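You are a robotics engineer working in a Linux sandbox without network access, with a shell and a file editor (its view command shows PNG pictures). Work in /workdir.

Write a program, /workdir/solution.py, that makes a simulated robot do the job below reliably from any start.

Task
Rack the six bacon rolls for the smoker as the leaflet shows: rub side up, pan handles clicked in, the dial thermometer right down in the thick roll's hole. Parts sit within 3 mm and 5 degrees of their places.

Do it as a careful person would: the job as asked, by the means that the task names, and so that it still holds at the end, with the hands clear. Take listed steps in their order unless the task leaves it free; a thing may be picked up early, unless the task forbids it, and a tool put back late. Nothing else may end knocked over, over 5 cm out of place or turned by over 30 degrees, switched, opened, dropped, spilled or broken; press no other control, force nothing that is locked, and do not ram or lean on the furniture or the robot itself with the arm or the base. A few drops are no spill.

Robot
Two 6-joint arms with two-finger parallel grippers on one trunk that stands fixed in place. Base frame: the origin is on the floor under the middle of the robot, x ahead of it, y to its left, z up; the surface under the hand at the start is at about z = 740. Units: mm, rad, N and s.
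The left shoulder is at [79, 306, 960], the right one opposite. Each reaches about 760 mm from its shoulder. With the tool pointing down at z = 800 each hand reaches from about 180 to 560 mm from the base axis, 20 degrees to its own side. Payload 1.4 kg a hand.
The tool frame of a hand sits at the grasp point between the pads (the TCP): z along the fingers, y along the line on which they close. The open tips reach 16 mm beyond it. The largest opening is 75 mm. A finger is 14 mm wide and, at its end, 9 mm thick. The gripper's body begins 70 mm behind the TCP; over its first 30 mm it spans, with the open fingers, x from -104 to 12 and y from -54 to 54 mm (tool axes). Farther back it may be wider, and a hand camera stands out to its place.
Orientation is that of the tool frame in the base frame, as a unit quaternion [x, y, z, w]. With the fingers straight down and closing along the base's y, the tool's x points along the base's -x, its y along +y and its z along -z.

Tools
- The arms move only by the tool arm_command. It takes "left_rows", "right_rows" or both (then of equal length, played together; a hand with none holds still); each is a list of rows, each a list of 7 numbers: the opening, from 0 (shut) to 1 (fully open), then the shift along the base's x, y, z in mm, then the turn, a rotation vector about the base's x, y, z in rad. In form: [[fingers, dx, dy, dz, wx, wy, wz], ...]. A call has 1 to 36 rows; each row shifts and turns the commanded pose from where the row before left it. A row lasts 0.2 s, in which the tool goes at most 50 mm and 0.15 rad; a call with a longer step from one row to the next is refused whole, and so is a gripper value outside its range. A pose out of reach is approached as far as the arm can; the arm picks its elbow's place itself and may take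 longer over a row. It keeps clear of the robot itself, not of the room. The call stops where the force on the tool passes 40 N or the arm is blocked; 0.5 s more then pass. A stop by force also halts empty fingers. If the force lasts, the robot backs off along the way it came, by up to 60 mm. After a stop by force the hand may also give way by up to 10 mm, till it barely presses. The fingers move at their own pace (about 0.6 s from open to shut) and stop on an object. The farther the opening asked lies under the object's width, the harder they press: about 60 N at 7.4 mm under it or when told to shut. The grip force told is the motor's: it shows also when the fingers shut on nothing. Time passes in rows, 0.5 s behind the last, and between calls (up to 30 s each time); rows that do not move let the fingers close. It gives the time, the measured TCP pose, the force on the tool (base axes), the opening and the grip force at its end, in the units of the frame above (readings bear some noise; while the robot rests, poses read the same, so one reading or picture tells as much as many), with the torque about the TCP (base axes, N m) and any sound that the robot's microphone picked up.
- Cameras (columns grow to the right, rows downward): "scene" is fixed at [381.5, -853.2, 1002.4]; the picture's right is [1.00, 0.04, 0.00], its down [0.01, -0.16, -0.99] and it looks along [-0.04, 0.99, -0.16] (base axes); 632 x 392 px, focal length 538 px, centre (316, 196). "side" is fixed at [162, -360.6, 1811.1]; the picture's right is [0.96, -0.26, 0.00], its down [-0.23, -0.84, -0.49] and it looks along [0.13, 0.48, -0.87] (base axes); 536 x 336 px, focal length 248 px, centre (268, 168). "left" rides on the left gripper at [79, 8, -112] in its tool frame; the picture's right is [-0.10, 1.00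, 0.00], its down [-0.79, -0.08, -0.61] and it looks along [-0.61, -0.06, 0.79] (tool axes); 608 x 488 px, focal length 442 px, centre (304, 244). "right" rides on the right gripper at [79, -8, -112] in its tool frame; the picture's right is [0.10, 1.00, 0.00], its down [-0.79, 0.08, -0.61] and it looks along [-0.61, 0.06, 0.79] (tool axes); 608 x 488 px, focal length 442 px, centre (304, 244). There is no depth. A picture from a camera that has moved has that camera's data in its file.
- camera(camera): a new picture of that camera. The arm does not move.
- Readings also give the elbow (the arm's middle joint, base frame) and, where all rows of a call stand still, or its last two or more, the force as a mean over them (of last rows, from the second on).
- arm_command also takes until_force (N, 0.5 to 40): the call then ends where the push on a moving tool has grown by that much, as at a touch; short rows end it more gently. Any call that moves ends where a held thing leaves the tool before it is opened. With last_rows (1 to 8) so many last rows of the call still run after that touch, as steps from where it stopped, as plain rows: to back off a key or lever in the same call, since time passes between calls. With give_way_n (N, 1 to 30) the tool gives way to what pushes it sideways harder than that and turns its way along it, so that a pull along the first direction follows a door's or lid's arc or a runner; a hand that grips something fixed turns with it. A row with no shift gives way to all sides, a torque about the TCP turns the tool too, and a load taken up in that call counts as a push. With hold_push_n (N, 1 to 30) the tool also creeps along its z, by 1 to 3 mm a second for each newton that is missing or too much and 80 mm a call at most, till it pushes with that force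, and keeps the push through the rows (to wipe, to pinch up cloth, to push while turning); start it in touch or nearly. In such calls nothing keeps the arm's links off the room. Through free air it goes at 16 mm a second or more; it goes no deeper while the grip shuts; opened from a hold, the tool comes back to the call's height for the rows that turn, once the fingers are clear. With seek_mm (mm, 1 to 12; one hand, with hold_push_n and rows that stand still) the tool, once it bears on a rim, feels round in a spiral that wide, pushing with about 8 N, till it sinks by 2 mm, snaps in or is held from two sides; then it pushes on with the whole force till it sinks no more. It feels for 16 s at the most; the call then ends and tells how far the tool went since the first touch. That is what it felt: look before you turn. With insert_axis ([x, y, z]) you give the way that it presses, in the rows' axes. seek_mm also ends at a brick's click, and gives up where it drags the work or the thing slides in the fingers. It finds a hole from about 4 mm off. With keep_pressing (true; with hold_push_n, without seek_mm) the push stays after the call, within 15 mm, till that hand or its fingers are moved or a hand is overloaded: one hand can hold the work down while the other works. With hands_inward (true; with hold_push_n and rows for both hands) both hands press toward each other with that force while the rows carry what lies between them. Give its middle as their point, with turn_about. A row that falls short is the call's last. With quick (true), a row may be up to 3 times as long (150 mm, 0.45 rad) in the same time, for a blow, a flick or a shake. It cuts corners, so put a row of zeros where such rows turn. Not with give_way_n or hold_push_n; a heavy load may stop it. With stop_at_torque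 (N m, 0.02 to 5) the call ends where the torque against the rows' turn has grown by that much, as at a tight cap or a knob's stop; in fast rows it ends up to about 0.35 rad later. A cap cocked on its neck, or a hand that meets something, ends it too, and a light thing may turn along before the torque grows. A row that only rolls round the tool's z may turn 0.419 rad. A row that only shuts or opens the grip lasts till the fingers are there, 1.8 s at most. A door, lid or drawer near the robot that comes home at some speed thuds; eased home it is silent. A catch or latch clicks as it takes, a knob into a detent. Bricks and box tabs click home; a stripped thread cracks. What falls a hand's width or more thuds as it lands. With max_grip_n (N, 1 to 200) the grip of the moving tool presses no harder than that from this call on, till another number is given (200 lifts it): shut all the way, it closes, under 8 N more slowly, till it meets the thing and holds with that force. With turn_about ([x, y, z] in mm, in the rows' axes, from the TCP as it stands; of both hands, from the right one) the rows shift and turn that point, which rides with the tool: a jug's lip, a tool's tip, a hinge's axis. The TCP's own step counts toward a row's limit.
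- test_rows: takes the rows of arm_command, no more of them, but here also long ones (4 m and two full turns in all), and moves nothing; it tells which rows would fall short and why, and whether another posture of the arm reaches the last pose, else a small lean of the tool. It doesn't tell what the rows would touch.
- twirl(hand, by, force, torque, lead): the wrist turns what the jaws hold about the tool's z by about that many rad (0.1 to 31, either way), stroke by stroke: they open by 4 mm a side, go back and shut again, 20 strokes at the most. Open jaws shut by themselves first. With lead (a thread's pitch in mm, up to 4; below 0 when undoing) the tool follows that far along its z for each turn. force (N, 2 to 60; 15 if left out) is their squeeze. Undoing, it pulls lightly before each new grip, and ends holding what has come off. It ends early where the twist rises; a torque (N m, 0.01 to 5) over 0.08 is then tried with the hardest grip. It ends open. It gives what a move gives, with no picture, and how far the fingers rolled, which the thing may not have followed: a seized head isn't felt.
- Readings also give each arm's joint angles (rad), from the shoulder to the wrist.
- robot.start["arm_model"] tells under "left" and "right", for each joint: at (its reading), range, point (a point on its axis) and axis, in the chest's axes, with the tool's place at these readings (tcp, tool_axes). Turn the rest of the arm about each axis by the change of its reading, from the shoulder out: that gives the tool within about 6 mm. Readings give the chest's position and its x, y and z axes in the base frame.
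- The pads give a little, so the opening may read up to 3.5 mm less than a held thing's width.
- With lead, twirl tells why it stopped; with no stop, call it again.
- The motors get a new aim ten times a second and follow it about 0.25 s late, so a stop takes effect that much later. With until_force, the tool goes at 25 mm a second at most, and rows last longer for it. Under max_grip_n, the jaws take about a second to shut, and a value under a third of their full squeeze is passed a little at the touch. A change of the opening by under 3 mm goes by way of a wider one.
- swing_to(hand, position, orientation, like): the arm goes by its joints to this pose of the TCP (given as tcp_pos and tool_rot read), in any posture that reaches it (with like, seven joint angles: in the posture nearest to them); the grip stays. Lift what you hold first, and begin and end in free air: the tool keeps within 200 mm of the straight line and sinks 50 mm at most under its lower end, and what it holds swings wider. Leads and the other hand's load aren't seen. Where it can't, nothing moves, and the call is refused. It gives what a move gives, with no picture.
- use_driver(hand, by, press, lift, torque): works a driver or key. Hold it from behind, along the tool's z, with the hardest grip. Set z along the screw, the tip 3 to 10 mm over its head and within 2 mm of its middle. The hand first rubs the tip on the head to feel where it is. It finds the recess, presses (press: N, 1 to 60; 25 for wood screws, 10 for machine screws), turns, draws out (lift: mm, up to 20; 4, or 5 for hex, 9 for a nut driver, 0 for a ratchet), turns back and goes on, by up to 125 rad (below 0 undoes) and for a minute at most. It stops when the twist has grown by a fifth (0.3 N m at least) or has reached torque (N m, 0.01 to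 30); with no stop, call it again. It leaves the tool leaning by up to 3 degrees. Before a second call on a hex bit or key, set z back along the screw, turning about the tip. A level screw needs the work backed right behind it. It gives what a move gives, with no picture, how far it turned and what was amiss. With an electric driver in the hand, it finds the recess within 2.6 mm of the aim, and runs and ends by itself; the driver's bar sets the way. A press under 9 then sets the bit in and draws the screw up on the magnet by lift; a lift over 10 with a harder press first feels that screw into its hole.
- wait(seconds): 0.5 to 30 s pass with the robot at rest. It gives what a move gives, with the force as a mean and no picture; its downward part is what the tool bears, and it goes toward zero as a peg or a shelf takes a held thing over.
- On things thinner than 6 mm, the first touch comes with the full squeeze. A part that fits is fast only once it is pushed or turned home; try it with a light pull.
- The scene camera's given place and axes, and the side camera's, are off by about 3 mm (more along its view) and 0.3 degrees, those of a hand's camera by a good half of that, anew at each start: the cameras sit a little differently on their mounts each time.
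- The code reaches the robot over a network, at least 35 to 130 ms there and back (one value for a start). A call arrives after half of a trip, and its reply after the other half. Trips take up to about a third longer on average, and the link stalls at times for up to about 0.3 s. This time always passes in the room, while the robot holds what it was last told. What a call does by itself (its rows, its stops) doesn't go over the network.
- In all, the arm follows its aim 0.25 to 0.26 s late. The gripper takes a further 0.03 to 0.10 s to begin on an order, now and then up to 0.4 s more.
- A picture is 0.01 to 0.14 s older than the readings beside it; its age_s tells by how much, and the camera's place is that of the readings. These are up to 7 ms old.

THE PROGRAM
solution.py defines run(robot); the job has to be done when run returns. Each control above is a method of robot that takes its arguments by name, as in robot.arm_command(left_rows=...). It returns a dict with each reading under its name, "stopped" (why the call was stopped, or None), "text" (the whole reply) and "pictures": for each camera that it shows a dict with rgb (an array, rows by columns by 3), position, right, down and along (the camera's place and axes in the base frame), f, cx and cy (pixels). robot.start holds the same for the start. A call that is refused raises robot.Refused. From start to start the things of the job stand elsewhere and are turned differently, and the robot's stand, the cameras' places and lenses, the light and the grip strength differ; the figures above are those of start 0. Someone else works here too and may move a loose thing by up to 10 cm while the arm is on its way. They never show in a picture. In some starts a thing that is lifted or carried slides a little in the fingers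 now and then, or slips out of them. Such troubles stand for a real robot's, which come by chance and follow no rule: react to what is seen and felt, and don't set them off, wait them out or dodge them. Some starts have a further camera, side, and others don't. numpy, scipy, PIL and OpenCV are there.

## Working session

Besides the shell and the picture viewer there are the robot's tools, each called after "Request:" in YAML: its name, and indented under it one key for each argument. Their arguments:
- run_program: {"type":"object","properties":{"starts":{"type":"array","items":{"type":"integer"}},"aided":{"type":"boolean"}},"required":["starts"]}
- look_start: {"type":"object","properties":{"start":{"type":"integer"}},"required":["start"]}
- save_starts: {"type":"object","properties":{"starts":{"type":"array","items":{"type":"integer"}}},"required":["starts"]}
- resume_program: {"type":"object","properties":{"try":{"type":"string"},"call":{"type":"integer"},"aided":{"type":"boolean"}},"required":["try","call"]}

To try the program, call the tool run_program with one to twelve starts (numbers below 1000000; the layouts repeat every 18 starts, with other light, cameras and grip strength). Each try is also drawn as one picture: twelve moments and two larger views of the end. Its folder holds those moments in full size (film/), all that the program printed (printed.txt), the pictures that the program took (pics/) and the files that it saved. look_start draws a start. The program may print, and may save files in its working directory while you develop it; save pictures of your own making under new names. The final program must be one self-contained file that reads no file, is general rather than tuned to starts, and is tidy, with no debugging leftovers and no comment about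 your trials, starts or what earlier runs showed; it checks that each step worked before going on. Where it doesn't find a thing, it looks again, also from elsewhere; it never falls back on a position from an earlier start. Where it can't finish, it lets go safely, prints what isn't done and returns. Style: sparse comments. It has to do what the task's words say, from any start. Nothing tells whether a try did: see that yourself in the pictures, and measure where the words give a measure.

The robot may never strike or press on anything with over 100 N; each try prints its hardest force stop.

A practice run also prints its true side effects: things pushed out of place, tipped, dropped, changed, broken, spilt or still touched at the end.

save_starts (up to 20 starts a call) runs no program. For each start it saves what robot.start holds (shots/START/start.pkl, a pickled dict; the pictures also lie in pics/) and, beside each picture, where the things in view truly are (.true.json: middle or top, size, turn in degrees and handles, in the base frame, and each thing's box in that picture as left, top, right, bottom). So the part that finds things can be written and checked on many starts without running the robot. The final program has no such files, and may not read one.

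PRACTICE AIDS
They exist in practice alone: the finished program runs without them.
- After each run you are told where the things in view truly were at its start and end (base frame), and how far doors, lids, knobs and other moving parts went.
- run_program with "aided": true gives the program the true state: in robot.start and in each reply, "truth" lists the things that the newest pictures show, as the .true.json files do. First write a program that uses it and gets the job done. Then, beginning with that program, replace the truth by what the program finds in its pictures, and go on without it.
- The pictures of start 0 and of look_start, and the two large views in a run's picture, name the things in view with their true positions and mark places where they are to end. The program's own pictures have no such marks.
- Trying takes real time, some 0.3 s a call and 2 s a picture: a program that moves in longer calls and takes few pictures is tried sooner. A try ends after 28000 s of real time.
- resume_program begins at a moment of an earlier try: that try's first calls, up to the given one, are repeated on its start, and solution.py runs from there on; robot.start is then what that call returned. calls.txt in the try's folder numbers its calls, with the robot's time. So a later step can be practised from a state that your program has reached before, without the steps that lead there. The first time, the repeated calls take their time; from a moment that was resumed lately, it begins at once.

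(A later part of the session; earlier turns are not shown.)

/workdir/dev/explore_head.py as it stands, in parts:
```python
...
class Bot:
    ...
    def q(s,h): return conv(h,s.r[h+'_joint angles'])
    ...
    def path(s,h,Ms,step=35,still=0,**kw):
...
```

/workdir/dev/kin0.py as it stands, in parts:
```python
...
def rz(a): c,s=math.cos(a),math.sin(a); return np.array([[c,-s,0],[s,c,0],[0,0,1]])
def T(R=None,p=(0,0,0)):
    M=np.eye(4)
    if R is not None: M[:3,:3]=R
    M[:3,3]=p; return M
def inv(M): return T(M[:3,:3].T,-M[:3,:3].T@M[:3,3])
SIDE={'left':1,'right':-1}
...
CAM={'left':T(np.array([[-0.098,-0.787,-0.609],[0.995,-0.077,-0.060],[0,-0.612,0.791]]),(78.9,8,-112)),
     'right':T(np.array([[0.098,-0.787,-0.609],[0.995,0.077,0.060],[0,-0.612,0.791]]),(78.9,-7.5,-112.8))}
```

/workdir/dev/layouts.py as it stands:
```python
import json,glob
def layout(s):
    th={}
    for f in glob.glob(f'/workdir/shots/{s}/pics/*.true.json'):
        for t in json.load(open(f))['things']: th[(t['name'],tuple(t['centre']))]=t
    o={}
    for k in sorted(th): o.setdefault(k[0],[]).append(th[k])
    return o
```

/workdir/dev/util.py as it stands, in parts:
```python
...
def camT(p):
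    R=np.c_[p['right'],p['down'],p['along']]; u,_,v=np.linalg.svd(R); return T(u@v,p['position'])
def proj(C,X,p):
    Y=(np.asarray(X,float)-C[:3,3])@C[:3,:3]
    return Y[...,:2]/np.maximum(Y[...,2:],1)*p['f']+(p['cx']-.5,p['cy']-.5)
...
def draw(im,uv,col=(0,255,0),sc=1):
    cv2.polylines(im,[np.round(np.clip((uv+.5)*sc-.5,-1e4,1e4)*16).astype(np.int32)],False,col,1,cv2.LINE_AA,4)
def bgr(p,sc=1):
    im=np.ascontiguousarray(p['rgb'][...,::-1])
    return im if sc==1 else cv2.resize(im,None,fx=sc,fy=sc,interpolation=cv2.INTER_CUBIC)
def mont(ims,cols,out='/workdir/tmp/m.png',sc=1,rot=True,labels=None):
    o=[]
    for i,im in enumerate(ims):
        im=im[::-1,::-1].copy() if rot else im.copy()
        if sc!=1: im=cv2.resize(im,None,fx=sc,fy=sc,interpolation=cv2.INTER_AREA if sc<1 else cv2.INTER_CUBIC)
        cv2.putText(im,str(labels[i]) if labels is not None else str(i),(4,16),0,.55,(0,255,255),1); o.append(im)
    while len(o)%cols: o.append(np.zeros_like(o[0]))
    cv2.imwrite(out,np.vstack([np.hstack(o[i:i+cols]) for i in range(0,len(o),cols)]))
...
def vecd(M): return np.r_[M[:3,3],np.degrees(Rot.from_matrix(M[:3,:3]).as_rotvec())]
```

View /workdir/start0/pics/000_side.png

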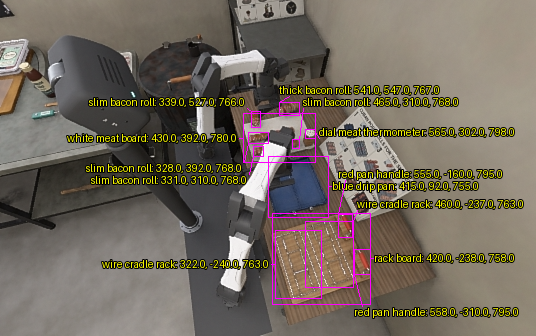

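```bash
cd /workdir; cat > tmp/a.py <<'E'
import sys; sys.path.insert(0,'dev')
from util import *
from layouts import *
for s in range(18):
    L=layout(s)
    print('==',s)
    for k,v in L.items():
        if any(w in k for w in('roll','therm')): print('  ',k,[ (np.round(t['centre']).astype(int).tolist(), t.get('turn',t.get('yaw')), t.get('tilt')) for t in v])
L=layout(0)
for k,v in L.items(): print(k,v[0])
D=pickle.load(open('runs/006_start3/data.pkl','rb'))
S=D['shots']
mont([bgr(S[i]) for i in (0,4,28,29,31,34,44,60,68)],3,sc=.75)
E
python tmp/a.py
```

```text
== 0
   dial meat thermometer [([565, 302, 798], -90.0, 0)]
   slim bacon roll [([328, 392, 768], -93.0, 0), ([331, 310, 768], -89.0, 0), ([339, 527, 766], -10.0, 11), ([465, 310, 768], -92.0, 0), ([467, 389, 768], -87.0, 0)]
   thick bacon roll [([541, 547, 767], -78.0, 39)]
== 1
   dial meat thermometer [([565, 252, 798], -90.0, 0)]
   slim bacon roll [([295, 459, 768], -79.0, 0), ([328, 342, 768], -93.0, 0), ([331, 260, 768], -89.0, 0), ([465, 260, 768], -92.0, 0), ([467, 339, 768], -87.0, 0)]
   thick bacon roll [([488, 501, 767], -64.0, 24)]
== 2
   dial meat thermometer [([517, 253, 798], -90.0, 0)]
   slim bacon roll [([265, 459, 768], -144.0, 0), ([280, 342, 768], -93.0, 0), ([283, 260, 768], -89.0, 0), ([417, 261, 768], -92.0, 0), ([419, 340, 768], -87.0, 0)]
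   thick bacon roll [([463, 483, 770], -174.0, 9)]
== 3
   dial meat thermometer [([442, 250, 798], -92.0, 0)]
   slim bacon roll [([208, 266, 768], -91.0, 0), ([208, 348, 768], -95.0, 0), ([229, 455, 768], -12.0, 0), ([342, 262, 768], -94.0, 0), ([347, 341, 768], -89.0, 0)]
   thick bacon roll [([353, 423, 773], -93.0, 0)]
== 4
   dial meat thermometer [([515, 256, 798], -89.0, 0)]
   slim bacon roll [([276, 342, 768], -92.0, 0), ([281, 260, 768], -88.0, 0), ([285, 416, 768], -70.0, 0), ([415, 262, 768], -91.0, 0), ([415, 341, 768], -86.0, 0)]
   thick bacon roll [([417, 424, 773], -90.0, 0)]
== 5
   dial meat thermometer [([542, 189, 798], -90.0, 0)]
   slim bacon roll [([298, 426, 764], -43.0, 10), ([306, 281, 768], -93.0, 0), ([308, 199, 768], -89.0, 0), ([442, 198, 768], -92.0, 0), ([445, 277, 768], -87.0, 0)]
   thick bacon roll [([493, 426, 769], 125.0, 10)]
== 6
   dial meat thermometer [([557, 310, 798], -93.0, 0)]
   slim bacon roll [([323, 328, 768], -92.0, 0), ([324, 410, 768], -96.0, 0), ([330, 492, 768], -91.0, 0), ([457, 322, 768], -95.0, 0), ([463, 401, 768], -90.0, 0)]
   thick bacon roll [([518, 523, 773], -4.0, 0)]
== 7
   dial meat thermometer [([502, 187, 798], -88.0, 0)]
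   slim bacon roll [([262, 268, 768], -91.0, 0), ([268, 186, 768], -87.0, 0), ([279, 406, 766], -179.0, 10), ([401, 270, 768], -85.0, 0), ([402, 191, 768], -90.0, 0)]
   thick bacon roll [([401, 353, 773], -89.0, 0)]
== 8
   dial meat thermometer [([592, 210, 798], -90.0, 0)]
   slim bacon roll [([349, 398, 768], -94.0, 0), ([355, 301, 768], -93.0, 0), ([358, 219, 768], -89.0, 0), ([492, 218, 768], -92.0, 0), ([494, 297, 768], -87.0, 0)]
   thick bacon roll [([538, 448, 769], -31.0, 8)]
== 9
   dial meat thermometer [([615, 202, 798], -90.0, 0)]
   slim bacon roll [([378, 292, 768], -93.0, 0), ([381, 210, 768], -89.0, 0), ([383, 428, 765], 124.0, 14), ([515, 210, 768], -92.0, 0), ([517, 289, 768], -87.0, 0)]
   thick bacon roll [([520, 372, 773], -91.0, 0)]
== 10
   dial meat thermometer [([497, 261, 798], -93.0, 0)]
   slim bacon roll [([264, 283, 768], -92.0, 0), ([266, 365, 768], -96.0, 0), ([272, 446, 768], -91.0, 0), ([397, 274, 768], -95.0, 0), ([404, 353, 768], -90.0, 0)]
   thick bacon roll [([441, 513, 763], -107.0, 0)]
== 11
   dial meat thermometer [([665, 258, 798], -88.0, 0)]
   slim bacon roll [([391, 451, 768], -63.0, 0), ([425, 338, 768], -91.0, 0), ([431, 256, 768], -87.0, 0), ([564, 341, 768], -85.0, 0), ([565, 262, 768], -90.0, 0)]
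   thick bacon roll [([582, 487, 770], -3.0, 9)]
== 12
   dial meat thermometer [([561, 232, 798], -88.0, 0)]
   slim bacon roll [([321, 313, 768], -91.0, 0), ([327, 231, 768], -87.0, 0), ([347, 488, 760], -12.0, 3), ([460, 315, 768], -85.0, 0), ([461, 236, 768], -90.0, 0)]
   thick bacon roll [([527, 493, 767], 83.0, 77)]
== 13
   dial meat thermometer [([558, 174, 798], -91.0, 0)]
   slim bacon roll [([322, 266, 768], -94.0, 0), ([324, 184, 768], -90.0, 0), ([345, 360, 768], -34.0, 0), ([458, 183, 768], -93.0, 0), ([461, 262, 768], -88.0, 0)]
   thick bacon roll [([488, 369, 773], -101.0, 0)]
== 14
   dial meat thermometer [([602, 265, 798], -92.0, 0)]
   slim bacon roll [([341, 449, 768], 79.0, 0), ([368, 281, 768], -91.0, 0), ([368, 363, 768], -95.0, 0), ([502, 276, 768], -94.0, 0), ([507, 355, 768], -89.0, 0)]
   thick bacon roll [([540, 522, 767], -57.0, 21)]
== 15
   dial meat thermometer [([552, 178, 765], 86.0, 94)]
   slim bacon roll [([312, 235, 768], -94.0, 0), ([316, 317, 768], -98.0, 0), ([361, 416, 768], 19.0, 0), ([446, 224, 768], -97.0, 0), ([454, 302, 768], -92.0, 0)]
   thick bacon roll [([502, 415, 773], 132.0, 0)]
== 16
   dial meat thermometer [([654, 314, 798], -87.0, 0)]
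   slim bacon roll [([397, 522, 767], 160.0, 12), ([413, 392, 768], -90.0, 0), ([420, 311, 768], -86.0, 0), ([552, 396, 768], -84.0, 0), ([554, 317, 768], -89.0, 0)]
   thick bacon roll [([619, 575, 767], -103.0, 77)]
== 17
   dial meat thermometer [([544, 195, 798], -95.0, 0)]
   slim bacon roll [([311, 222, 768], -94.0, 0), ([315, 304, 768], -98.0, 0), ([359, 409, 768], -6.0, 0), ([445, 211, 768], -97.0, 0), ([453, 290, 768], -92.0, 0)]
   thick bacon roll [([507, 400, 773], -166.0, 0)]
blue drip pan {'name': 'blue drip pan', 'centre': [415.0, 92.0, 755.0], 'size': [293.0, 246.0, 30.0], 'yaw': -90.0, 'tilt': 0, 'foot_top_z': [740.0, 770.0], 'box': [0, 20, 173, 295]}
dial meat thermometer {'name': 'dial meat thermometer', 'centre': [565.0, 302.0, 798.0], 'size': [47.0, 47.0, 81.0], 'yaw': -90.0, 'tilt': 0, 'foot_top_z': [758.0, 839.0], 'box': [222, 334, 274, 375]}
rack board {'name': 'rack board', 'centre': [420.0, -238.0, 758.0], 'size': [280.0, 330.0, 36.0], 'yaw': -89.0, 'tilt': 0, 'foot_top_z': [740.0, 776.0]}
red pan handle {'name': 'red pan handle', 'centre': [555.0, -160.0, 795.0], 'size': [19.0, 92.0, 82.0], 'yaw': 1.0, 'tilt': 0, 'foot_top_z': [754.0, 835.0]}
slim bacon roll {'name': 'slim bacon roll', 'centre': [328.0, 392.0, 768.0], 'size': [43.0, 102.0, 36.0], 'yaw': -93.0, 'tilt': 0, 'foot_top_z': [750.0, 786.0], 'box': [279, 0, 354, 125]}
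thick bacon roll {'name': 'thick bacon roll', 'centre': [541.0, 547.0, 767.0], 'size': [54.0, 108.0, 46.0], 'yaw': -78.0, 'tilt': 39, 'foot_top_z': [732.0, 802.0], 'box': [476, 209, 544, 274]}
white meat board {'name': 'white meat board', 'centre': [430.0, 392.0, 780.0], 'size': [245.0, 330.0, 80.0], 'yaw': -90.0, 'tilt': 0, 'foot_top_z': [740.0, 820.0], 'box': [136, 0, 503, 356]}
wire cradle rack {'name': 'wire cradle rack', 'centre': [322.0, -240.0, 763.0], 'size': [242.0, 114.0, 27.0], 'yaw': -89.0, 'tilt': 0, 'foot_top_z': [750.0, 777.0]}
```

View /workdir/tmp/m.png

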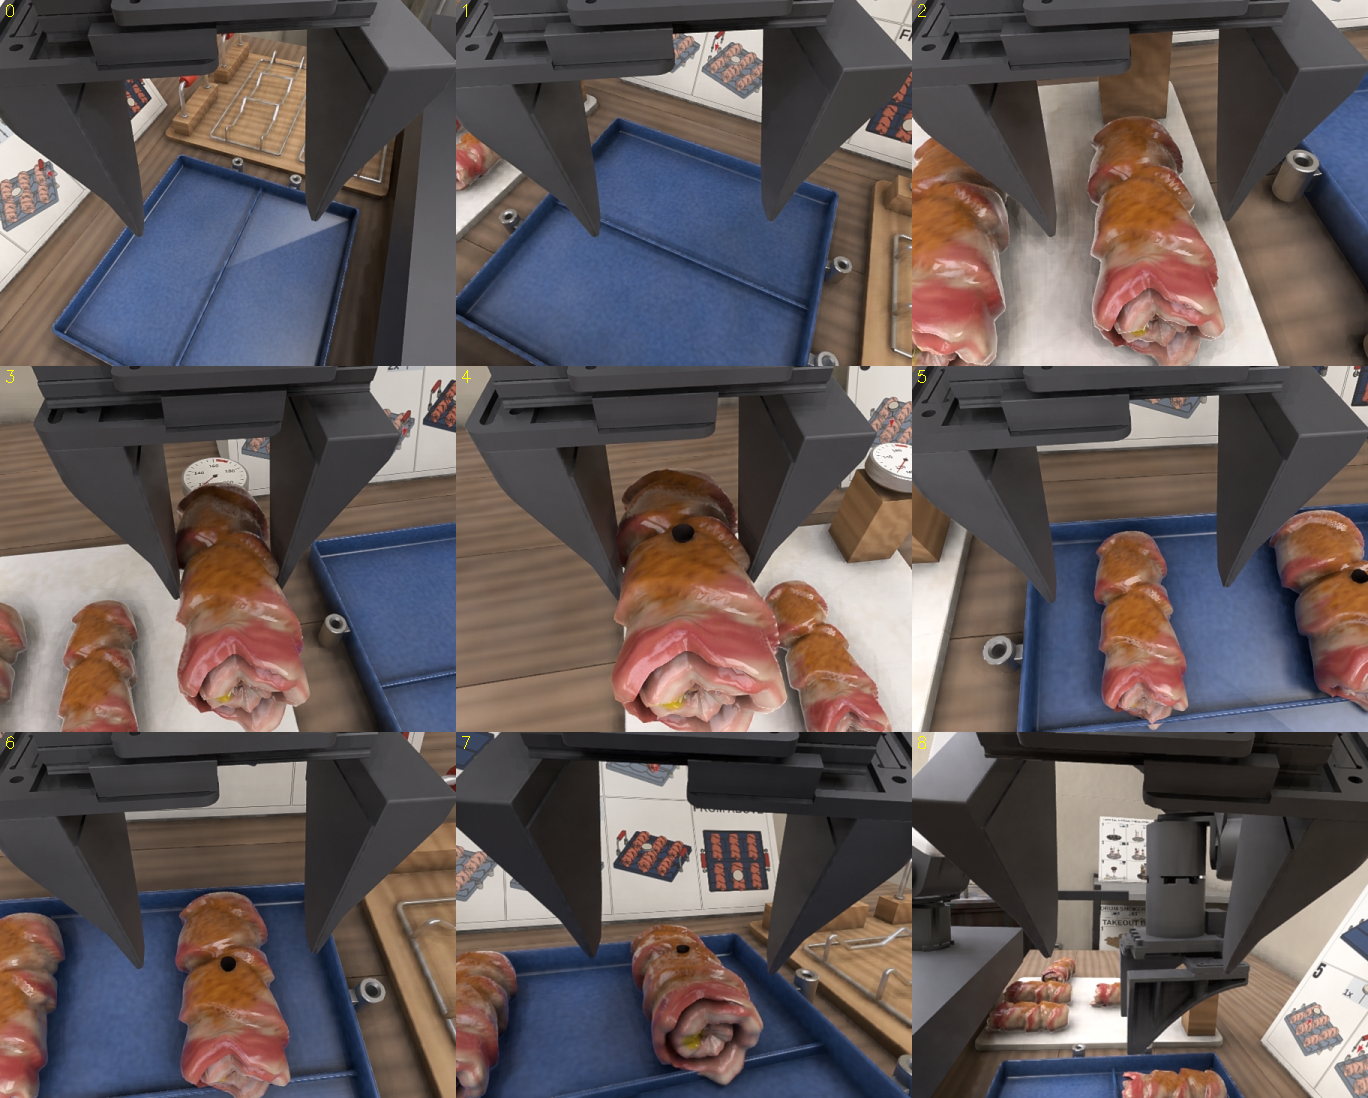

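```bash
cd /workdir; cat > tmp/a.py <<'E'
import sys; sys.path.insert(0,'dev')
from util import *
import glob
# exact nominal camera in tool frame
for h in SIDE:
    o=[]
    for f in glob.glob('shots/*/start.pkl'):
        s=pickle.load(open(f,'rb')); M=T(Rot.from_quat(s[h+'_tool_rot']).as_matrix(),s[h+'_tcp_pos']); o.append(inv(M)@camT(s['pictures'][h])); 
    o=np.array(o); print(h,np.round(o.mean(0),4).tolist(),o.std(0).max(), s['pictures'][h]['f'])
print([pickle.load(open(f,'rb'))['pictures']['left']['f'] for f in glob.glob('shots/*/start.pkl')])
D=pickle.load(open('runs/006_start3/data.pkl','rb')); S=D['shots']
def hulls(w):
    o=[]
    for s in(-1,1):
        P=np.array([(7,0,16),(-7,0,16),(7,9,16),(-7,9,16),(-50,0,-30),(-50,14,-30),(10,0,-70),(10,17,-70),(-104,0,-52),(-104,17,-52),(-104,0,-70),(-104,17,-70)],float); P[:,1]=s*(P[:,1]+w/2); o.append(P)
    o.append(np.array([(x,y,z) for x in(-104,12) for y in(-54,54) for z in(-70,-100)]))
    return o
ims=[]
for i in (9,11,13,23,25,27):
    p=S[i]; h=p['cam']; im=bgr(p); w=p['r'][h+'_gripper_width']
    for P in hulls(w):
        uv=proj(CAM[h],P,p); hh=cv2.convexHull(uv.astype(np.float32))[:,0]; draw(im,np.vstack([hh,hh[:1]]))
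    ims.append(im)
mont(ims,3,sc=.8)
E
python tmp/a.py
```

```text
left [[-0.0971, -0.7871, -0.6091, 79.0135], [0.9953, -0.0768, -0.0595, 7.721], [0.0001, -0.612, 0.7909, -111.7765], [0.0, 0.0, 0.0, 1.0]] 0.41103788531109775 442.2
right [[0.0974, -0.7869, -0.6093, 79.0675], [0.9952, 0.0772, 0.0594, -7.7574], [0.0004, -0.6122, 0.7907, -113.0931], [0.0, 0.0, 0.0, 1.0]] 0.4933050965158436 442.2
[442.2, 442.2, 442.2, 442.2, 442.2, 442.2, 442.2, 442.2, 442.2, 442.2, 442.2, 442.2, 442.2, 442.2, 442.2, 442.2, 442.2, 442.2, 442.2, 442.2, 442.2, 442.2, 442.2, 442.2]
```

View /workdir/tmp/m.png

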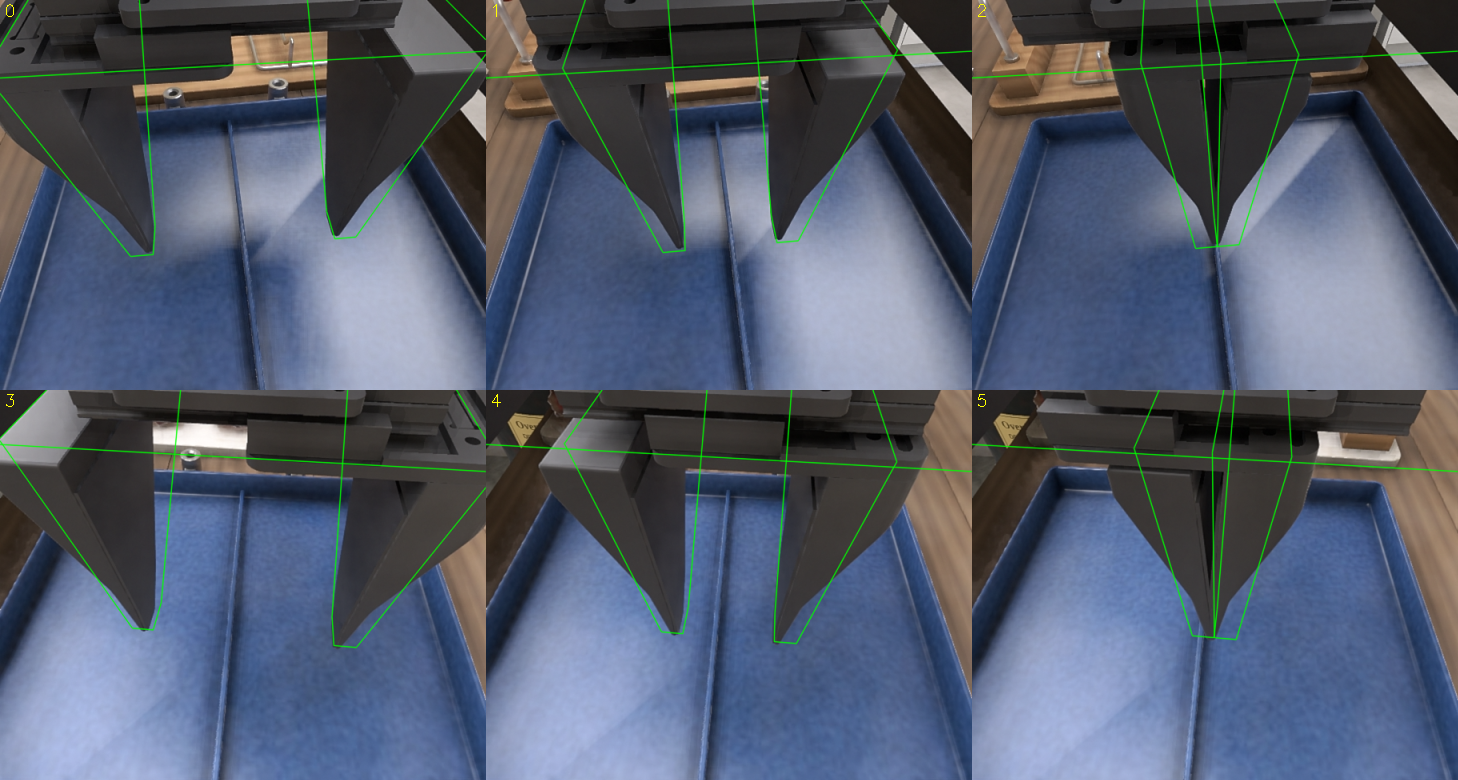

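```bash
cd /workdir; cat > dev/rollbuild.py <<'E'
from util import *
from scipy.ndimage import gaussian_filter, map_coordinates, distance_transform_edt
import scipy.sparse as sp, scipy.sparse.linalg as spl
def capsule(nu,nv,a=34.,x0=-5.,r=20.):
    """spine points and directions of a capsule grid (nu along, nv around)"""
    L=2*a+np.pi*r; s=((np.arange(nu)+.5)/nu-.5)*L; c=np.clip(s,-a,a); e=(s-c)/r
    ph=np.arange(nv)*2*np.pi/nv
    d=np.stack([np.sin(e)[:,None]+0*ph,np.cos(e)[:,None]*np.sin(ph),np.cos(e)[:,None]*np.cos(ph)],-1)
    C=np.zeros_like(d); C[...,0]=c[:,None]+x0
    return C,d
def normals(X):
    du=np.gradient(X,axis=0); dv=np.roll(X,-1,1)-np.roll(X,1,1); n=np.cross(du,dv); return n/np.linalg.norm(n,axis=-1,keepdims=True)
def fingers(h,w,p):
    m=np.zeros((488,608),np.uint8); o=[]
    for s in(-1,1):
        P=np.array([(7,0,16),(-7,0,16),(7,4,16),(-7,4,16),(-50,0,-30),(9,24,-50),(10,0,-70),(10,24,-70),(-104,0,-52),(-104,17,-52),(-104,0,-70)],float); P[:,1]=s*(P[:,1]+w/2); o.append(P)
    o.append(np.array([(x,y,z) for x in(-104,12) for y in(-62,62) for z in(-67,-100)]))
    for P in o: cv2.fillConvexPoly(m,cv2.convexHull(proj(CAM[h],P,p).astype(np.int32)),1)
    return cv2.dilate(m,np.ones((15,15),np.uint8))>0
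def feat(rgb):
    x=rgb.astype(np.float32); l=x.mean(2)+12
    return np.dstack([np.log(l)*40,(x[...,0]-x[...,2])/l*90,(x[...,0]+x[...,2]-2*x[...,1])/l*45]).astype(np.float32)
def samp(im,uv):
    sh=uv.shape[:-1]; q=uv.reshape(-1,2).astype(np.float32); n=len(q); pad=(-n)%1000; q=np.vstack([q,np.zeros((pad,2),np.float32)]).reshape(-1,1000,2)
    o=cv2.remap(im,q[...,0],q[...,1],cv2.INTER_LINEAR,borderMode=cv2.BORDER_REPLICATE); return o.reshape(n+pad,-1)[:n].reshape(*sh,-1)
E
cat > tmp/a.py <<'E'
import sys; sys.path.insert(0,'dev')
from rollbuild import *
D=pickle.load(open('runs/006_start3/data.pkl','rb')); S=D['shots']; Cs,th=pickle.load(open('tmp/C3.pkl','rb'))
print(len(Cs),len(S))
print([t for t in S[44]['truth'] if 'roll' in t['name']])
ims=[]
for i in list(range(32,68)):
    p=S[i]; thick=i in range(42,52) or i in range(59,68)
    c=np.array((370,-14,767) if thick else (372,107,762)); C=Cs[i] if len(Cs)==len(S) else None
    uv=proj(C,c,p); d=np.linalg.norm(C[:3,3]-c); r=int(70*442/d)
    im=cv2.getRectSubPix(bgr(p),(2*r,2*r),tuple(map(float,uv))); ims.append(cv2.resize(im,(170,170)))
mont(ims,9,labels=list(range(32,68)))
E
python tmp/a.py
```

```text
72 73
[{'name': 'slim bacon roll', 'centre': [229.0, 455.0, 768.0], 'size': [43.0, 102.0, 36.0], 'yaw': -12.0, 'tilt': 0, 'foot_top_z': [750.0, 786.0]}, {'name': 'slim bacon roll', 'centre': [208.0, 348.0, 768.0], 'size': [43.0, 102.0, 36.0], 'yaw': -95.0, 'tilt': 0, 'foot_top_z': [750.0, 786.0]}, {'name': 'slim bacon roll', 'centre': [209.0, 266.0, 768.0], 'size': [43.0, 102.0, 36.0], 'yaw': -91.0, 'tilt': 0, 'foot_top_z': [750.0, 786.0]}, {'name': 'slim bacon roll', 'centre': [372.0, 107.0, 762.0], 'size': [43.0, 102.0, 36.0], 'yaw': -89.0, 'tilt': 0, 'foot_top_z': [744.0, 780.0]}, {'name': 'slim bacon roll', 'centre':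 [347.0, 341.0, 768.0], 'size': [43.0, 102.0, 36.0], 'yaw': -89.0, 'tilt': 0, 'foot_top_z': [750.0, 786.0]}, {'name': 'thick bacon roll', 'centre': [370.0, -14.0, 767.0], 'size': [54.0, 108.0, 46.0], 'yaw': -90.0, 'tilt': 0, 'foot_top_z': [744.0, 790.0]}]Traceback (most recent call last):
  File "/workdir/tmp/a.py", line 10, in <module>
    uv=proj(C,c,p); d=np.linalg.norm(C[:3,3]-c); r=int(70*442/d)
  File "/workdir/dev/util.py", line 8, in proj
    Y=(np.asarray(X,float)-C[:3,3])@C[:3,:3]
                           ~^^^^^^
TypeError: 'NoneType' object is not subscriptable
```

```bash
cd /workdir; sed -i 's/C=Cs\[i\] if len(Cs)==len(S) else None/C=Cs[i]/; /roll. in t/d' tmp/a.py; python tmp/a.py
```

```text
72 73
```

View /workdir/tmp/m.png

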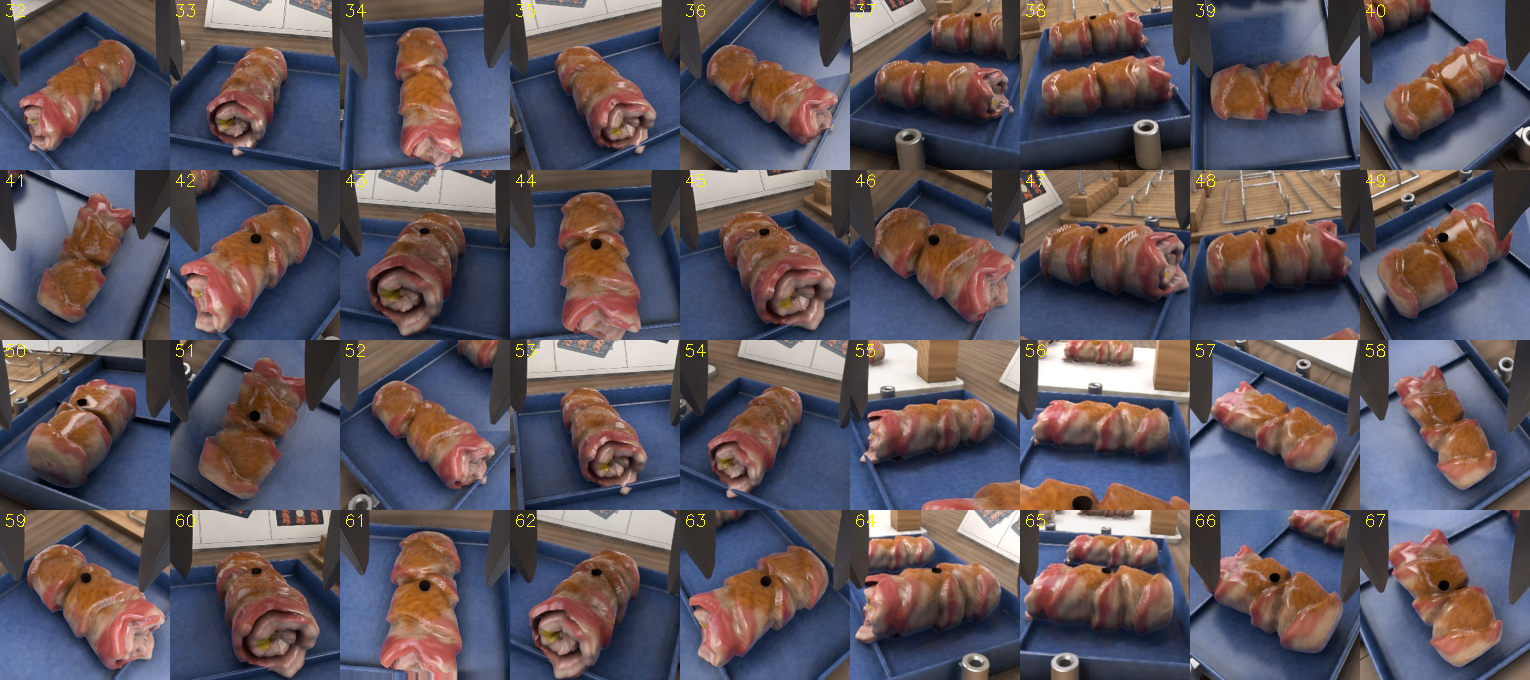

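```bash
cd /workdir; cat >> dev/rollbuild.py <<'E'
def zbuf(X,M,p):
    """depth picture of the grid X seen with M (roll in camera)"""
    Y=tf(M,X); uv=proj(np.eye(4),Y,p); z=Y[...,2]; Z=np.full((488,608),1e4,np.float32)
    Q=np.stack([uv[:-1],uv[1:],np.roll(uv,-1,1)[1:],np.roll(uv,-1,1)[:-1]],2).reshape(-1,4,2); zq=((z[:-1]+np.roll(z,-1,1)[1:])/2).ravel()
    Q=np.round(Q).astype(np.int32)
    for k in np.argsort(-zq): cv2.fillConvexPoly(Z,Q[k],float(zq[k]))
    return Z
def seen(X,v):
    p=v['p']; Xs=X*v['s']; Z=zbuf(Xs,v['M'],p); Y=tf(v['M'],Xs); uv=proj(np.eye(4),Y,p); n=normals(Xs)@v['M'][:3,:3].T
    c=-(n*Y).sum(-1)/np.linalg.norm(Y,axis=-1); ok=(samp(cv2.erode(Z,np.ones((3,3))),uv)[...,0]>Y[...,2]-4)&(samp(v['bad'],uv)[...,0]<.1)&(samp(cv2.dilate(Z,np.ones((5,5))),uv)[...,0]<5e3)
    return uv,np.clip(c,0,1)*ok
def gs(A,s): return gaussian_filter(A,(s,s)+(0,)*(A.ndim-2),mode=['nearest','wrap']+['nearest']*(A.ndim-2))
def texture(X,V,key='F'):
    a=0;b=0
    for v in V:
        uv,w=seen(X,v); f=samp(v[key],uv); v['w']=w; v['f']=f; w=w[...,None]**2; a=a+w*(f-v.get('o',0)); b=b+w
    Tx=a/(b+1e-6)
    if key=='F':
        for v in V: w=v['w'][...,None]**2; v['o']=(w*(v['f']-Tx)).sum((0,1))/w.sum()
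        om=np.mean([v['o'] for v in V],0)
        for v in V: v['o']=v['o']-om
    return Tx,b[...,0]
def refine(X,V,scale=False):
    Tx,b=texture(X,V,'H'); o=[]
    for v in V:
        ok=(v['w']>.3)&(b>1); P=X[ok]; t=Tx[ok]; w=v['w'][ok]
        for _ in range(4):
            g=lambda M:samp(v['H'],proj(np.eye(4),tf(M,P*v['s']),v['p'])); f=g(v['M']); st=np.array([.2,.2,.2,.004,.004,.004])
            J=np.stack([(g(v['M']@se3(e))-g(v['M']@se3(-e)))/2 for e in np.diag(st)],-1).reshape(-1,6); r=(t-f); W=(w[:,None]/(1+(r/3)**2)).ravel()
            H=J.T@(J*W[:,None])/9/10; d=np.linalg.solve(H+np.eye(6)*.5,J.T@(W*r.ravel())/9/10-.5*vec(inv(v['M0'])@v['M'])/st); v['M']=v['M']@se3(d*st)
        o.append(vecd(inv(v['M0'])@v['M']))
    return np.array(o)
def sweep(C,d,rho,V,span,sm):
    X=C+d*rho[...,None]; R=gs(rho,1.5)[...,None]+np.arange(-span,span+.01,.4); P=C[:,:,None]+d[:,:,None]*R[...,None]
    s0=0;s1=0;s2=0;out=0
    for v in V:
        _,w=seen(C+d*gs(rho,1)[...,None],v); uv=proj(np.eye(4),tf(v['M'],P*v['s']),v['p']); f=samp(v['H'],uv); w=(w**1.5)[...,None,None]
        s0=s0+w; s1=s1+w*f; s2=s2+w*f*f; out=out+samp(v['out'],uv)[...,0]
    var=((s2-s1*s1/(s0+1e-6))/(s0+1e-3)).sum(-1); conf=np.clip(s0[...,0]/2,0,1)
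    cost=gs(np.log(var+3)*conf,sm)+gs(np.minimum(out,6),.6)*.25+.002*(R-gs(rho,3)[...,None])**2
    k=np.exp(-(cost-cost.min(-1,keepdims=True))/.01); return (k*R).sum(-1)/k.sum(-1),conf[...,0]
def mkview(p,M,s,blue=True):
    F=feat(p['rgb']); bad=fingers(p['cam'],p['r'][p['cam']+'_gripper_width'],p); bad[[0,1,-2,-1]]=1; bad[:,[0,1,-2,-1]]=1
    px=442/np.linalg.norm(M[:3,3]); fg=(F[...,1]>5)|bad
    H=(cv2.GaussianBlur(F,(0,0),.5*px)-cv2.GaussianBlur(F*fg[...,None],(0,0),5*px)/(cv2.GaussianBlur(fg.astype(np.float32),(0,0),5*px)[...,None]+1e-3))*np.float32((.6,.6,1.6))
    bl=(cv2.GaussianBlur(F[...,1],(0,0),.7)<-6)&~bad
    return dict(p=p,M=M,M0=M.copy(),s=np.array(s),F=cv2.GaussianBlur(F,(0,0),.5*px),H=np.clip(H,-15,15),bad=bad.astype(np.float32),out=(distance_transform_edt(bl)/px).astype(np.float32)*blue)
def unfeat(F):
    l=np.exp(F[...,0]/40); a=F[...,1]/90*l; b=F[...,2]/45*l; m=l-12; g=m-b/3; rb=(3*m-g)
    return np.clip(np.stack([(rb-a)/2,g,(rb+a)/2],-1),0,255).astype(np.uint8)
E
cat > tmp/a.py <<'E'
import sys; sys.path.insert(0,'dev')
from rollbuild import *
D=pickle.load(open('runs/006_start3/data.pkl','rb')); S=D['shots']; Cs,th=pickle.load(open('tmp/C3.pkl','rb'))
V=[]
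for i in range(32,68):
    thick=i in range(42,52) or i in range(59,68)
    B=T(None,(370,-14,767)) if thick else T(rz(np.radians(1)),(372,107,762))
    v=mkview(S[i],inv(Cs[i])@B,(1.07,1.26,1.27) if thick else (1,1,1)); v['thick']=thick; V.append(v)
C,d=capsule(80,72); res={}
for th_ in (False,True):
    W=[v for v in V if v['thick']==th_]
    R=np.arange(6,32,.4); P=C[:,:,None]+d[:,:,None]*R[:,None]; out=sum(samp(v['out'],proj(np.eye(4),tf(v['M'],P*v['s']),v['p']))[...,0] for v in W)
    rho=R[np.maximum((np.cumsum((out>1.)|(P[...,2]<-18.5),-1)==0).sum(-1)-1,0)]; rho=gs(rho,1)-1
    for span,sm in ((7,2.5),(5,2),(3,1.5),(2,1.2)):
        rho,conf=sweep(C,d,rho,W,span,sm); rho=np.minimum(gs(rho,.6),18.2/np.maximum(-d[...,2],1e-3)); X=C+d*rho[...,None]
        if span<7: o=refine(X,W); print(o.mean(0),o.std(0))
    Tx,b=texture(X,W); Tx,b=texture(X,W); res[th_]=(rho,Tx,b); print(X.min((0,1)),X.max((0,1)))
pickle.dump((res,[v['M'] for v in V]),open('tmp/roll1.pkl','wb'))
ims=[]
for k in res:
    rho,Tx,b=res[k]; ims+=[np.roll(x,36,1) for x in (unfeat(Tx),cv2.applyColorMap(np.clip((rho-10)*16,0,255).astype(np.uint8),cv2.COLORMAP_TURBO))]
mont(ims,4,sc=5,rot=False)
E
time python tmp/a.py
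```

```text
[ 0.01  0.    0.01  0.01  0.   -0.02] [0.11 0.18 0.06 0.05 0.06 0.08]
[ 0.02  0.    0.01  0.   -0.01 -0.03] [0.15 0.26 0.08 0.07 0.07 0.1 ]
[ 0.02  0.01  0.01  0.   -0.01 -0.03] [0.17 0.3  0.09 0.08 0.07 0.1 ]
[-53.81 -20.92 -17.02] [48.61 21.98 18.36]
[ 0.   -0.01  0.01  0.01  0.   -0.03] [0.12 0.09 0.06 0.04 0.07 0.1 ]
[-0.   -0.    0.02  0.01  0.01 -0.02] [0.15 0.11 0.07 0.04 0.09 0.11]
[-0.01 -0.    0.03  0.02  0.01 -0.02] [0.17 0.11 0.07 0.04 0.1  0.12]
[-56.51 -21.46 -17.01] [47.9  21.55 18.33]
real	0m17.608s
user	0m13.759s
sys	0m4.301s
```

View /workdir/tmp/m.png

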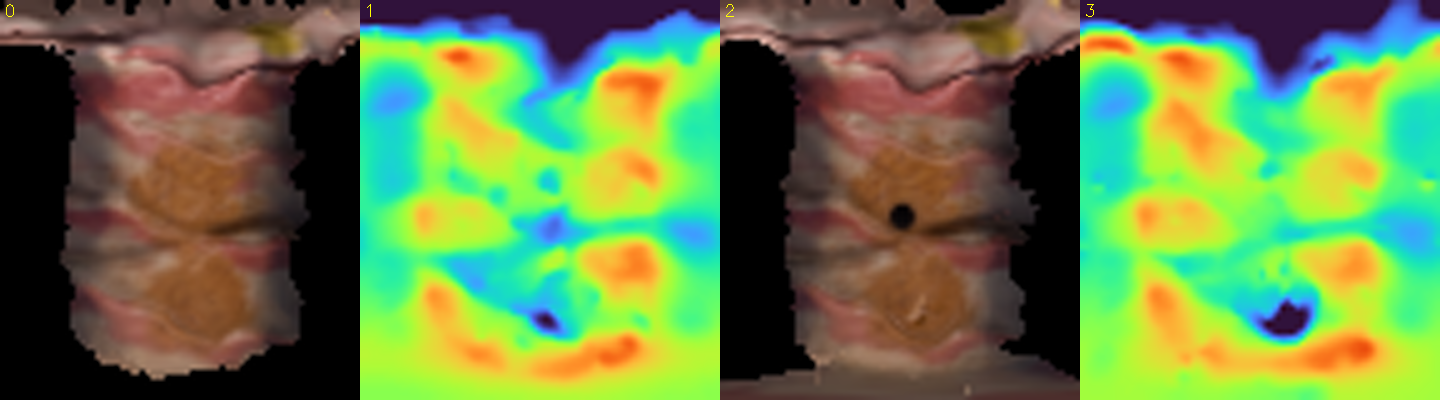

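```bash
cd /workdir; sed -i 's/a=34.,x0=-5./a=30.,x0=0./; s/bl=(cv2.GaussianBlur(F\[...,1\],(0,0),.7)<-6)&~bad/bl=(cv2.GaussianBlur(F[...,1],(0,0),.7)<-12)\&~bad; bl=cv2.morphologyEx(bl.astype(np.uint8),cv2.MORPH_OPEN,np.ones((9,9)))>0/' dev/rollbuild.py
cat > tmp/a.py <<'E'
import sys; sys.path.insert(0,'dev')
from rollbuild import *
D=pickle.load(open('runs/006_start3/data.pkl','rb')); S=D['shots']; Cs,th=pickle.load(open('tmp/C3.pkl','rb'))
V=[]
for i in range(32,68):
    thick=i in range(42,52) or i in range(59,68)
    B=T(None,(370,-14,767)) if thick else T(rz(np.radians(1)),(372,107,762))
    v=mkview(S[i],inv(Cs[i])@B,(1.07,1.26,1.27) if thick else (1,1,1)); v['thick']=thick; V.append(v)
C,d=capsule(80,72)
def hull(W):
    R=np.arange(6,34,.4); P=C[:,:,None]+d[:,:,None]*R[:,None]; out=sum(samp(v['out'],proj(np.eye(4),tf(v['M'],P*v['s']),v['p']))[...,0] for v in W)
    rho=R[np.maximum((np.cumsum((out>1.)|(P[...,2]<-18.5),-1)==0).sum(-1)-1,0)]; return gs(rho,1)-1
def build(W):
    rho=hull(W)
    for span,sm in ((8,2.5),(5,2),(3,1.5),(2,1.2)):
        rho,conf=sweep(C,d,rho,W,span,sm); rho=np.minimum(gs(rho,.6),18.2/np.maximum(-d[...,2],1e-3)); X=C+d*rho[...,None]
        if span<7: o=refine(X,W)
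    return rho,X
Ws=[v for v in V if not v['thick']]; Wt=[v for v in V if v['thick']]
rho,X=build(Ws); Tx,b=texture(X,Ws,'H')
x=np.r_[np.zeros(6),1.07,1.26,1.27]; st=np.array([.2,.2,.2,.004,.004,.004,.004,.008,.008])
for it in range(8):
    H=0;g=0
    for v in Wt:
        v['s']=x[6:]; _,w=seen(X,v); ok=(w>.3)&(b>1)&(np.hypot(X[...,0],X[...,1])>7); P=X[ok]
        f=lambda x:samp(v['H'],proj(np.eye(4),tf(v['M']@se3(x[:6]),P*x[6:]),v['p'])); r=Tx[ok]-f(x); J=np.stack([(f(x+e)-f(x-e))/2 for e in np.diag(st)],-1).reshape(-1,9); W=(w[ok][:,None]/(1+(r/3)**2)).ravel()
        H=H+J.T@(J*W[:,None]); g=g+J.T@(W*r.ravel())
    x+=np.linalg.solve(H,g)*st*1.3
print(x[:3],np.degrees(x[3:6]),np.round(x[6:],3).tolist())
for v in Wt: v['M']=v['M']@se3(x[:6]); v['M0']=v['M0']@se3(x[:6]); v['s']=x[6:]
rho,X=build(V); print(X.min((0,1)),X.max((0,1)))
Tt,bt=texture(X,Wt); hole=(Tt[...,0]<150)&(np.hypot(X[...,0],X[...,1])<8)&(X[...,2]>0); print('hole',(X[hole]*x[6:]).mean(0),np.ptp(X[hole]*x[6:],axis=0))
Tx,b=texture(X,V); Tx,b=texture(X,V); Ts,bs=texture(X,Ws); m=gs(hole*1.,1.5)>.05; Tx[m]=Ts[m]+np.median((Tx-Ts)[bs>1],0)
pickle.dump((rho,Tx,b,x,[v['M'] for v in V]),open('tmp/roll1.pkl','wb'))
ims=[np.roll(x,36,1) for x in (unfeat(Tx),cv2.applyColorMap(np.clip((rho-10)*16,0,255).astype(np.uint8),cv2.COLORMAP_TURBO),cv2.applyColorMap(np.clip(Tx[...,1]*2.5,0,255).astype(np.uint8),cv2.COLORMAP_TURBO),cv2.applyColorMap(np.clip(Tx[...,2]*6+60,0,255).astype(np.uint8),cv2.COLORMAP_TURBO))]
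mont(ims,4,sc=5,rot=False)
E
time python tmp/a.py
```

```text
[ 0.14 -1.01  0.53] [-0.66  0.09  0.1 ] [1.057, 1.276, 1.269]
[-53.87 -20.49 -17.6 ] [47.67 22.01 18.19]
hole [ 0.45  0.9  20.85] [6.49 5.48 0.88]
real	0m34.951s
user	0m27.524s
sys	0m7.925s
```

View /workdir/tmp/m.png

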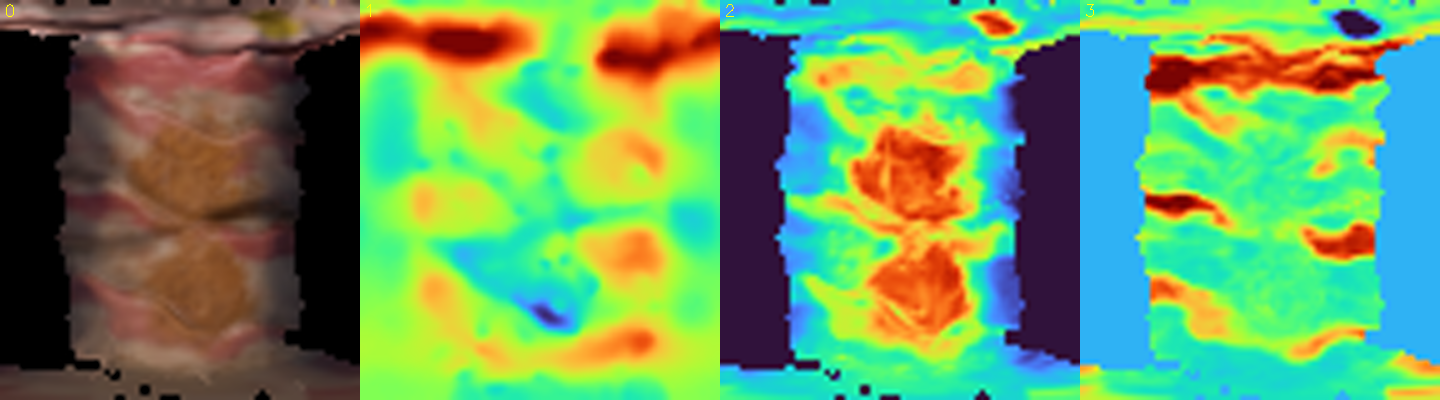

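```bash
cd /workdir; cat > tmp/a.py <<'E'
import sys; sys.path.insert(0,'dev')
from rollbuild import *
from layouts import layout
ims=[]
for s in list(range(19))+[30,33,34,51,1005]:
    st=pickle.load(open(f'shots/{s}/start.pkl','rb')); L=layout(s); o=''
    for h in SIDE:
        p=st['pictures'][h]; F=cv2.GaussianBlur(feat(p['rgb']),(0,0),1.5); m=np.load(f'tmp/mask_{h}.npy')>0; g=np.median(F[420:,150:450].reshape(-1,3),0); A=F[~m]
        wh=A[(A[:,0]>np.percentile(A[:,0],90))&(abs(A[:,1])<20)]; bl=A[A[:,1]<-30]; orange=A[A[:,1]>70]; red=A[A[:,2]>15]
        f=lambda A:str(np.round(np.median(A,0)).astype(int)) if len(A)>200 else '-'
        o+=f' | {h[0]} grip {np.round(g).astype(int)} white {f(wh)} blue {f(bl)} or {f(orange)}'
        if s<12: ims.append(bgr(p))
    print(s,o)
mont(ims,6,sc=.42)
E
python tmp/a.py
```

```text
0  | l grip [169   1   1] white [215   9   0] blue [182 -48   8] or [184  89   7] | r grip [174   0   1] white [214   7   0] blue [185 -51   9] or [186  82   7]
1  | l grip [170   0   1] white [215   7   0] blue [180 -49   7] or [183  88   6] | r grip [175   0   0] white [216   6  -1] blue [188 -50   7] or [187  82   5]
2  | l grip [172  13   4] white [217  19   2] blue [187 -37   9] or [187  95  12] | r grip [174  -2   0] white [212   8  -1] blue [172 -45   6] or [196  96  36]
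3  | l grip [176  -1   2] white [215   6   0] blue [176 -41   8] or [186  86   7] | r grip [172   2   1] white [213   7   1] blue - or [190  98  38]
4  | l grip [177  -4   0] white [217   6  -2] blue [192 -51   7] or [191  87   4] | r grip [174  -1   0] white [209   7  -1] blue [178 -53   8] or [191  96  36]
5  | l grip [168   3   0] white [214   8  -1] blue [180 -50   7] or [182  88   6] | r grip [173  -3  -1] white [209   3  -2] blue [185 -58   8] or [191  92  35]
6  | l grip [165  -2   1] white [210   5   0] blue [181 -55   9] or [182  88   6] | r grip [173   1   2] white [211   7   2] blue [179 -52  10] or [192  97  38]
7  | l grip [178   1   0] white [219   7  -1] blue [183 -49   7] or [189  88   5] | r grip [180  -1   0] white [215   7  -1] blue [196 -55   7] or [198  94  35]
8  | l grip [176   3   1] white [221   9  -1] blue [189 -47   8] or [192  89   7] | r grip [187   0   1] white [222   1   0] blue [200 -50   7] or [201  83   5]
9  | l grip [177   1   2] white [220   7   0] blue [189 -50   9] or [191  87   7] | r grip [182 -10   2] white [219   0   1] blue [196 -59  10] or [198  78   4]
10  | l grip [168   1   2] white [213   9   0] blue [183 -46   8] or [181  89   8] | r grip [181   5   1] white [217  10   0] blue [188 -49   8] or [198 100  37]
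11  | l grip [173  -3  -1] white [215   5  -3] blue [186 -56   7] or [184  85   4] | r grip [167  -4   2] white [208   8   1] blue [187 -55   9] or [191  93  36]
12  | l grip [167  -2   2] white [211   5   1] blue [173 -51   9] or [178  88   7] | r grip [177   3   0] white [211  11   0] blue [189 -52   8] or [196  99  37]
13  | l grip [162   1   0] white [205   5  -1] blue [177 -52   8] or [175  88   5] | r grip [175   2   0] white [210  11   0] blue [190 -54   8] or [193  99  37]
14  | l grip [179   1   0] white [221   7  -1] blue [188 -50   7] or [190  88   6] | r grip [183   2   1] white [221   5  -1] blue [196 -47   7] or [197  78   7]
15  | l grip [169  -1   1] white [214   4   0] blue [183 -54   9] or [184  87   6] | r grip [175   2   1] white [209  10   1] blue [186 -53   8] or [193  96  36]
16  | l grip [174   0   1] white [217   8  -1] blue [185 -48   7] or [186  89   7] | r grip [168   2   1] white [207   9  -1] blue [181 -47   8] or -
17  | l grip [165   2   0] white [207   9  -1] blue [173 -48   7] or [177  90   6] | r grip [173  -2   0] white [217   5  -2] blue [187 -50   7] or [191  83   5]
18  | l grip [167   0   1] white [212   6   0] blue [176 -49   8] or [179  88   7] | r grip [176   2   1] white [214  10  -1] blue [186 -49   8] or [189  80   8]
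30  | l grip [177   0   1] white [220   5   0] blue [186 -53   8] or [188  90   6] | r grip [183   4   1] white [217   9   0] blue [196 -52   8] or [200  95  35]
33  | l grip [172   6   1] white [218  12  -1] blue [189 -45   7] or [189  90   8] | r grip [181   7   2] white [217  11   1] blue [194 -47   8] or [199 101  37]
34  | l grip [183   0   1] white [220   5  -1] blue [192 -44   7] or [194  82   5] | r grip [173  -1   0] white [216   6  -2] blue [192 -51   7] or [193  81   5]
51  | l grip [170   3   1] white [215  10  -1] blue [187 -48   7] or [184  89   7] | r grip [173   6   0] white [209  12   0] blue [184 -49   7] or [190 100  36]
1005  | l grip [166  -2  -1] white [210   5  -2] blue [181 -52   7] or [178  87   4] | r grip [178  -7  -1] white [210   2  -1] blue [185 -60   8] or [195  91  34]
```

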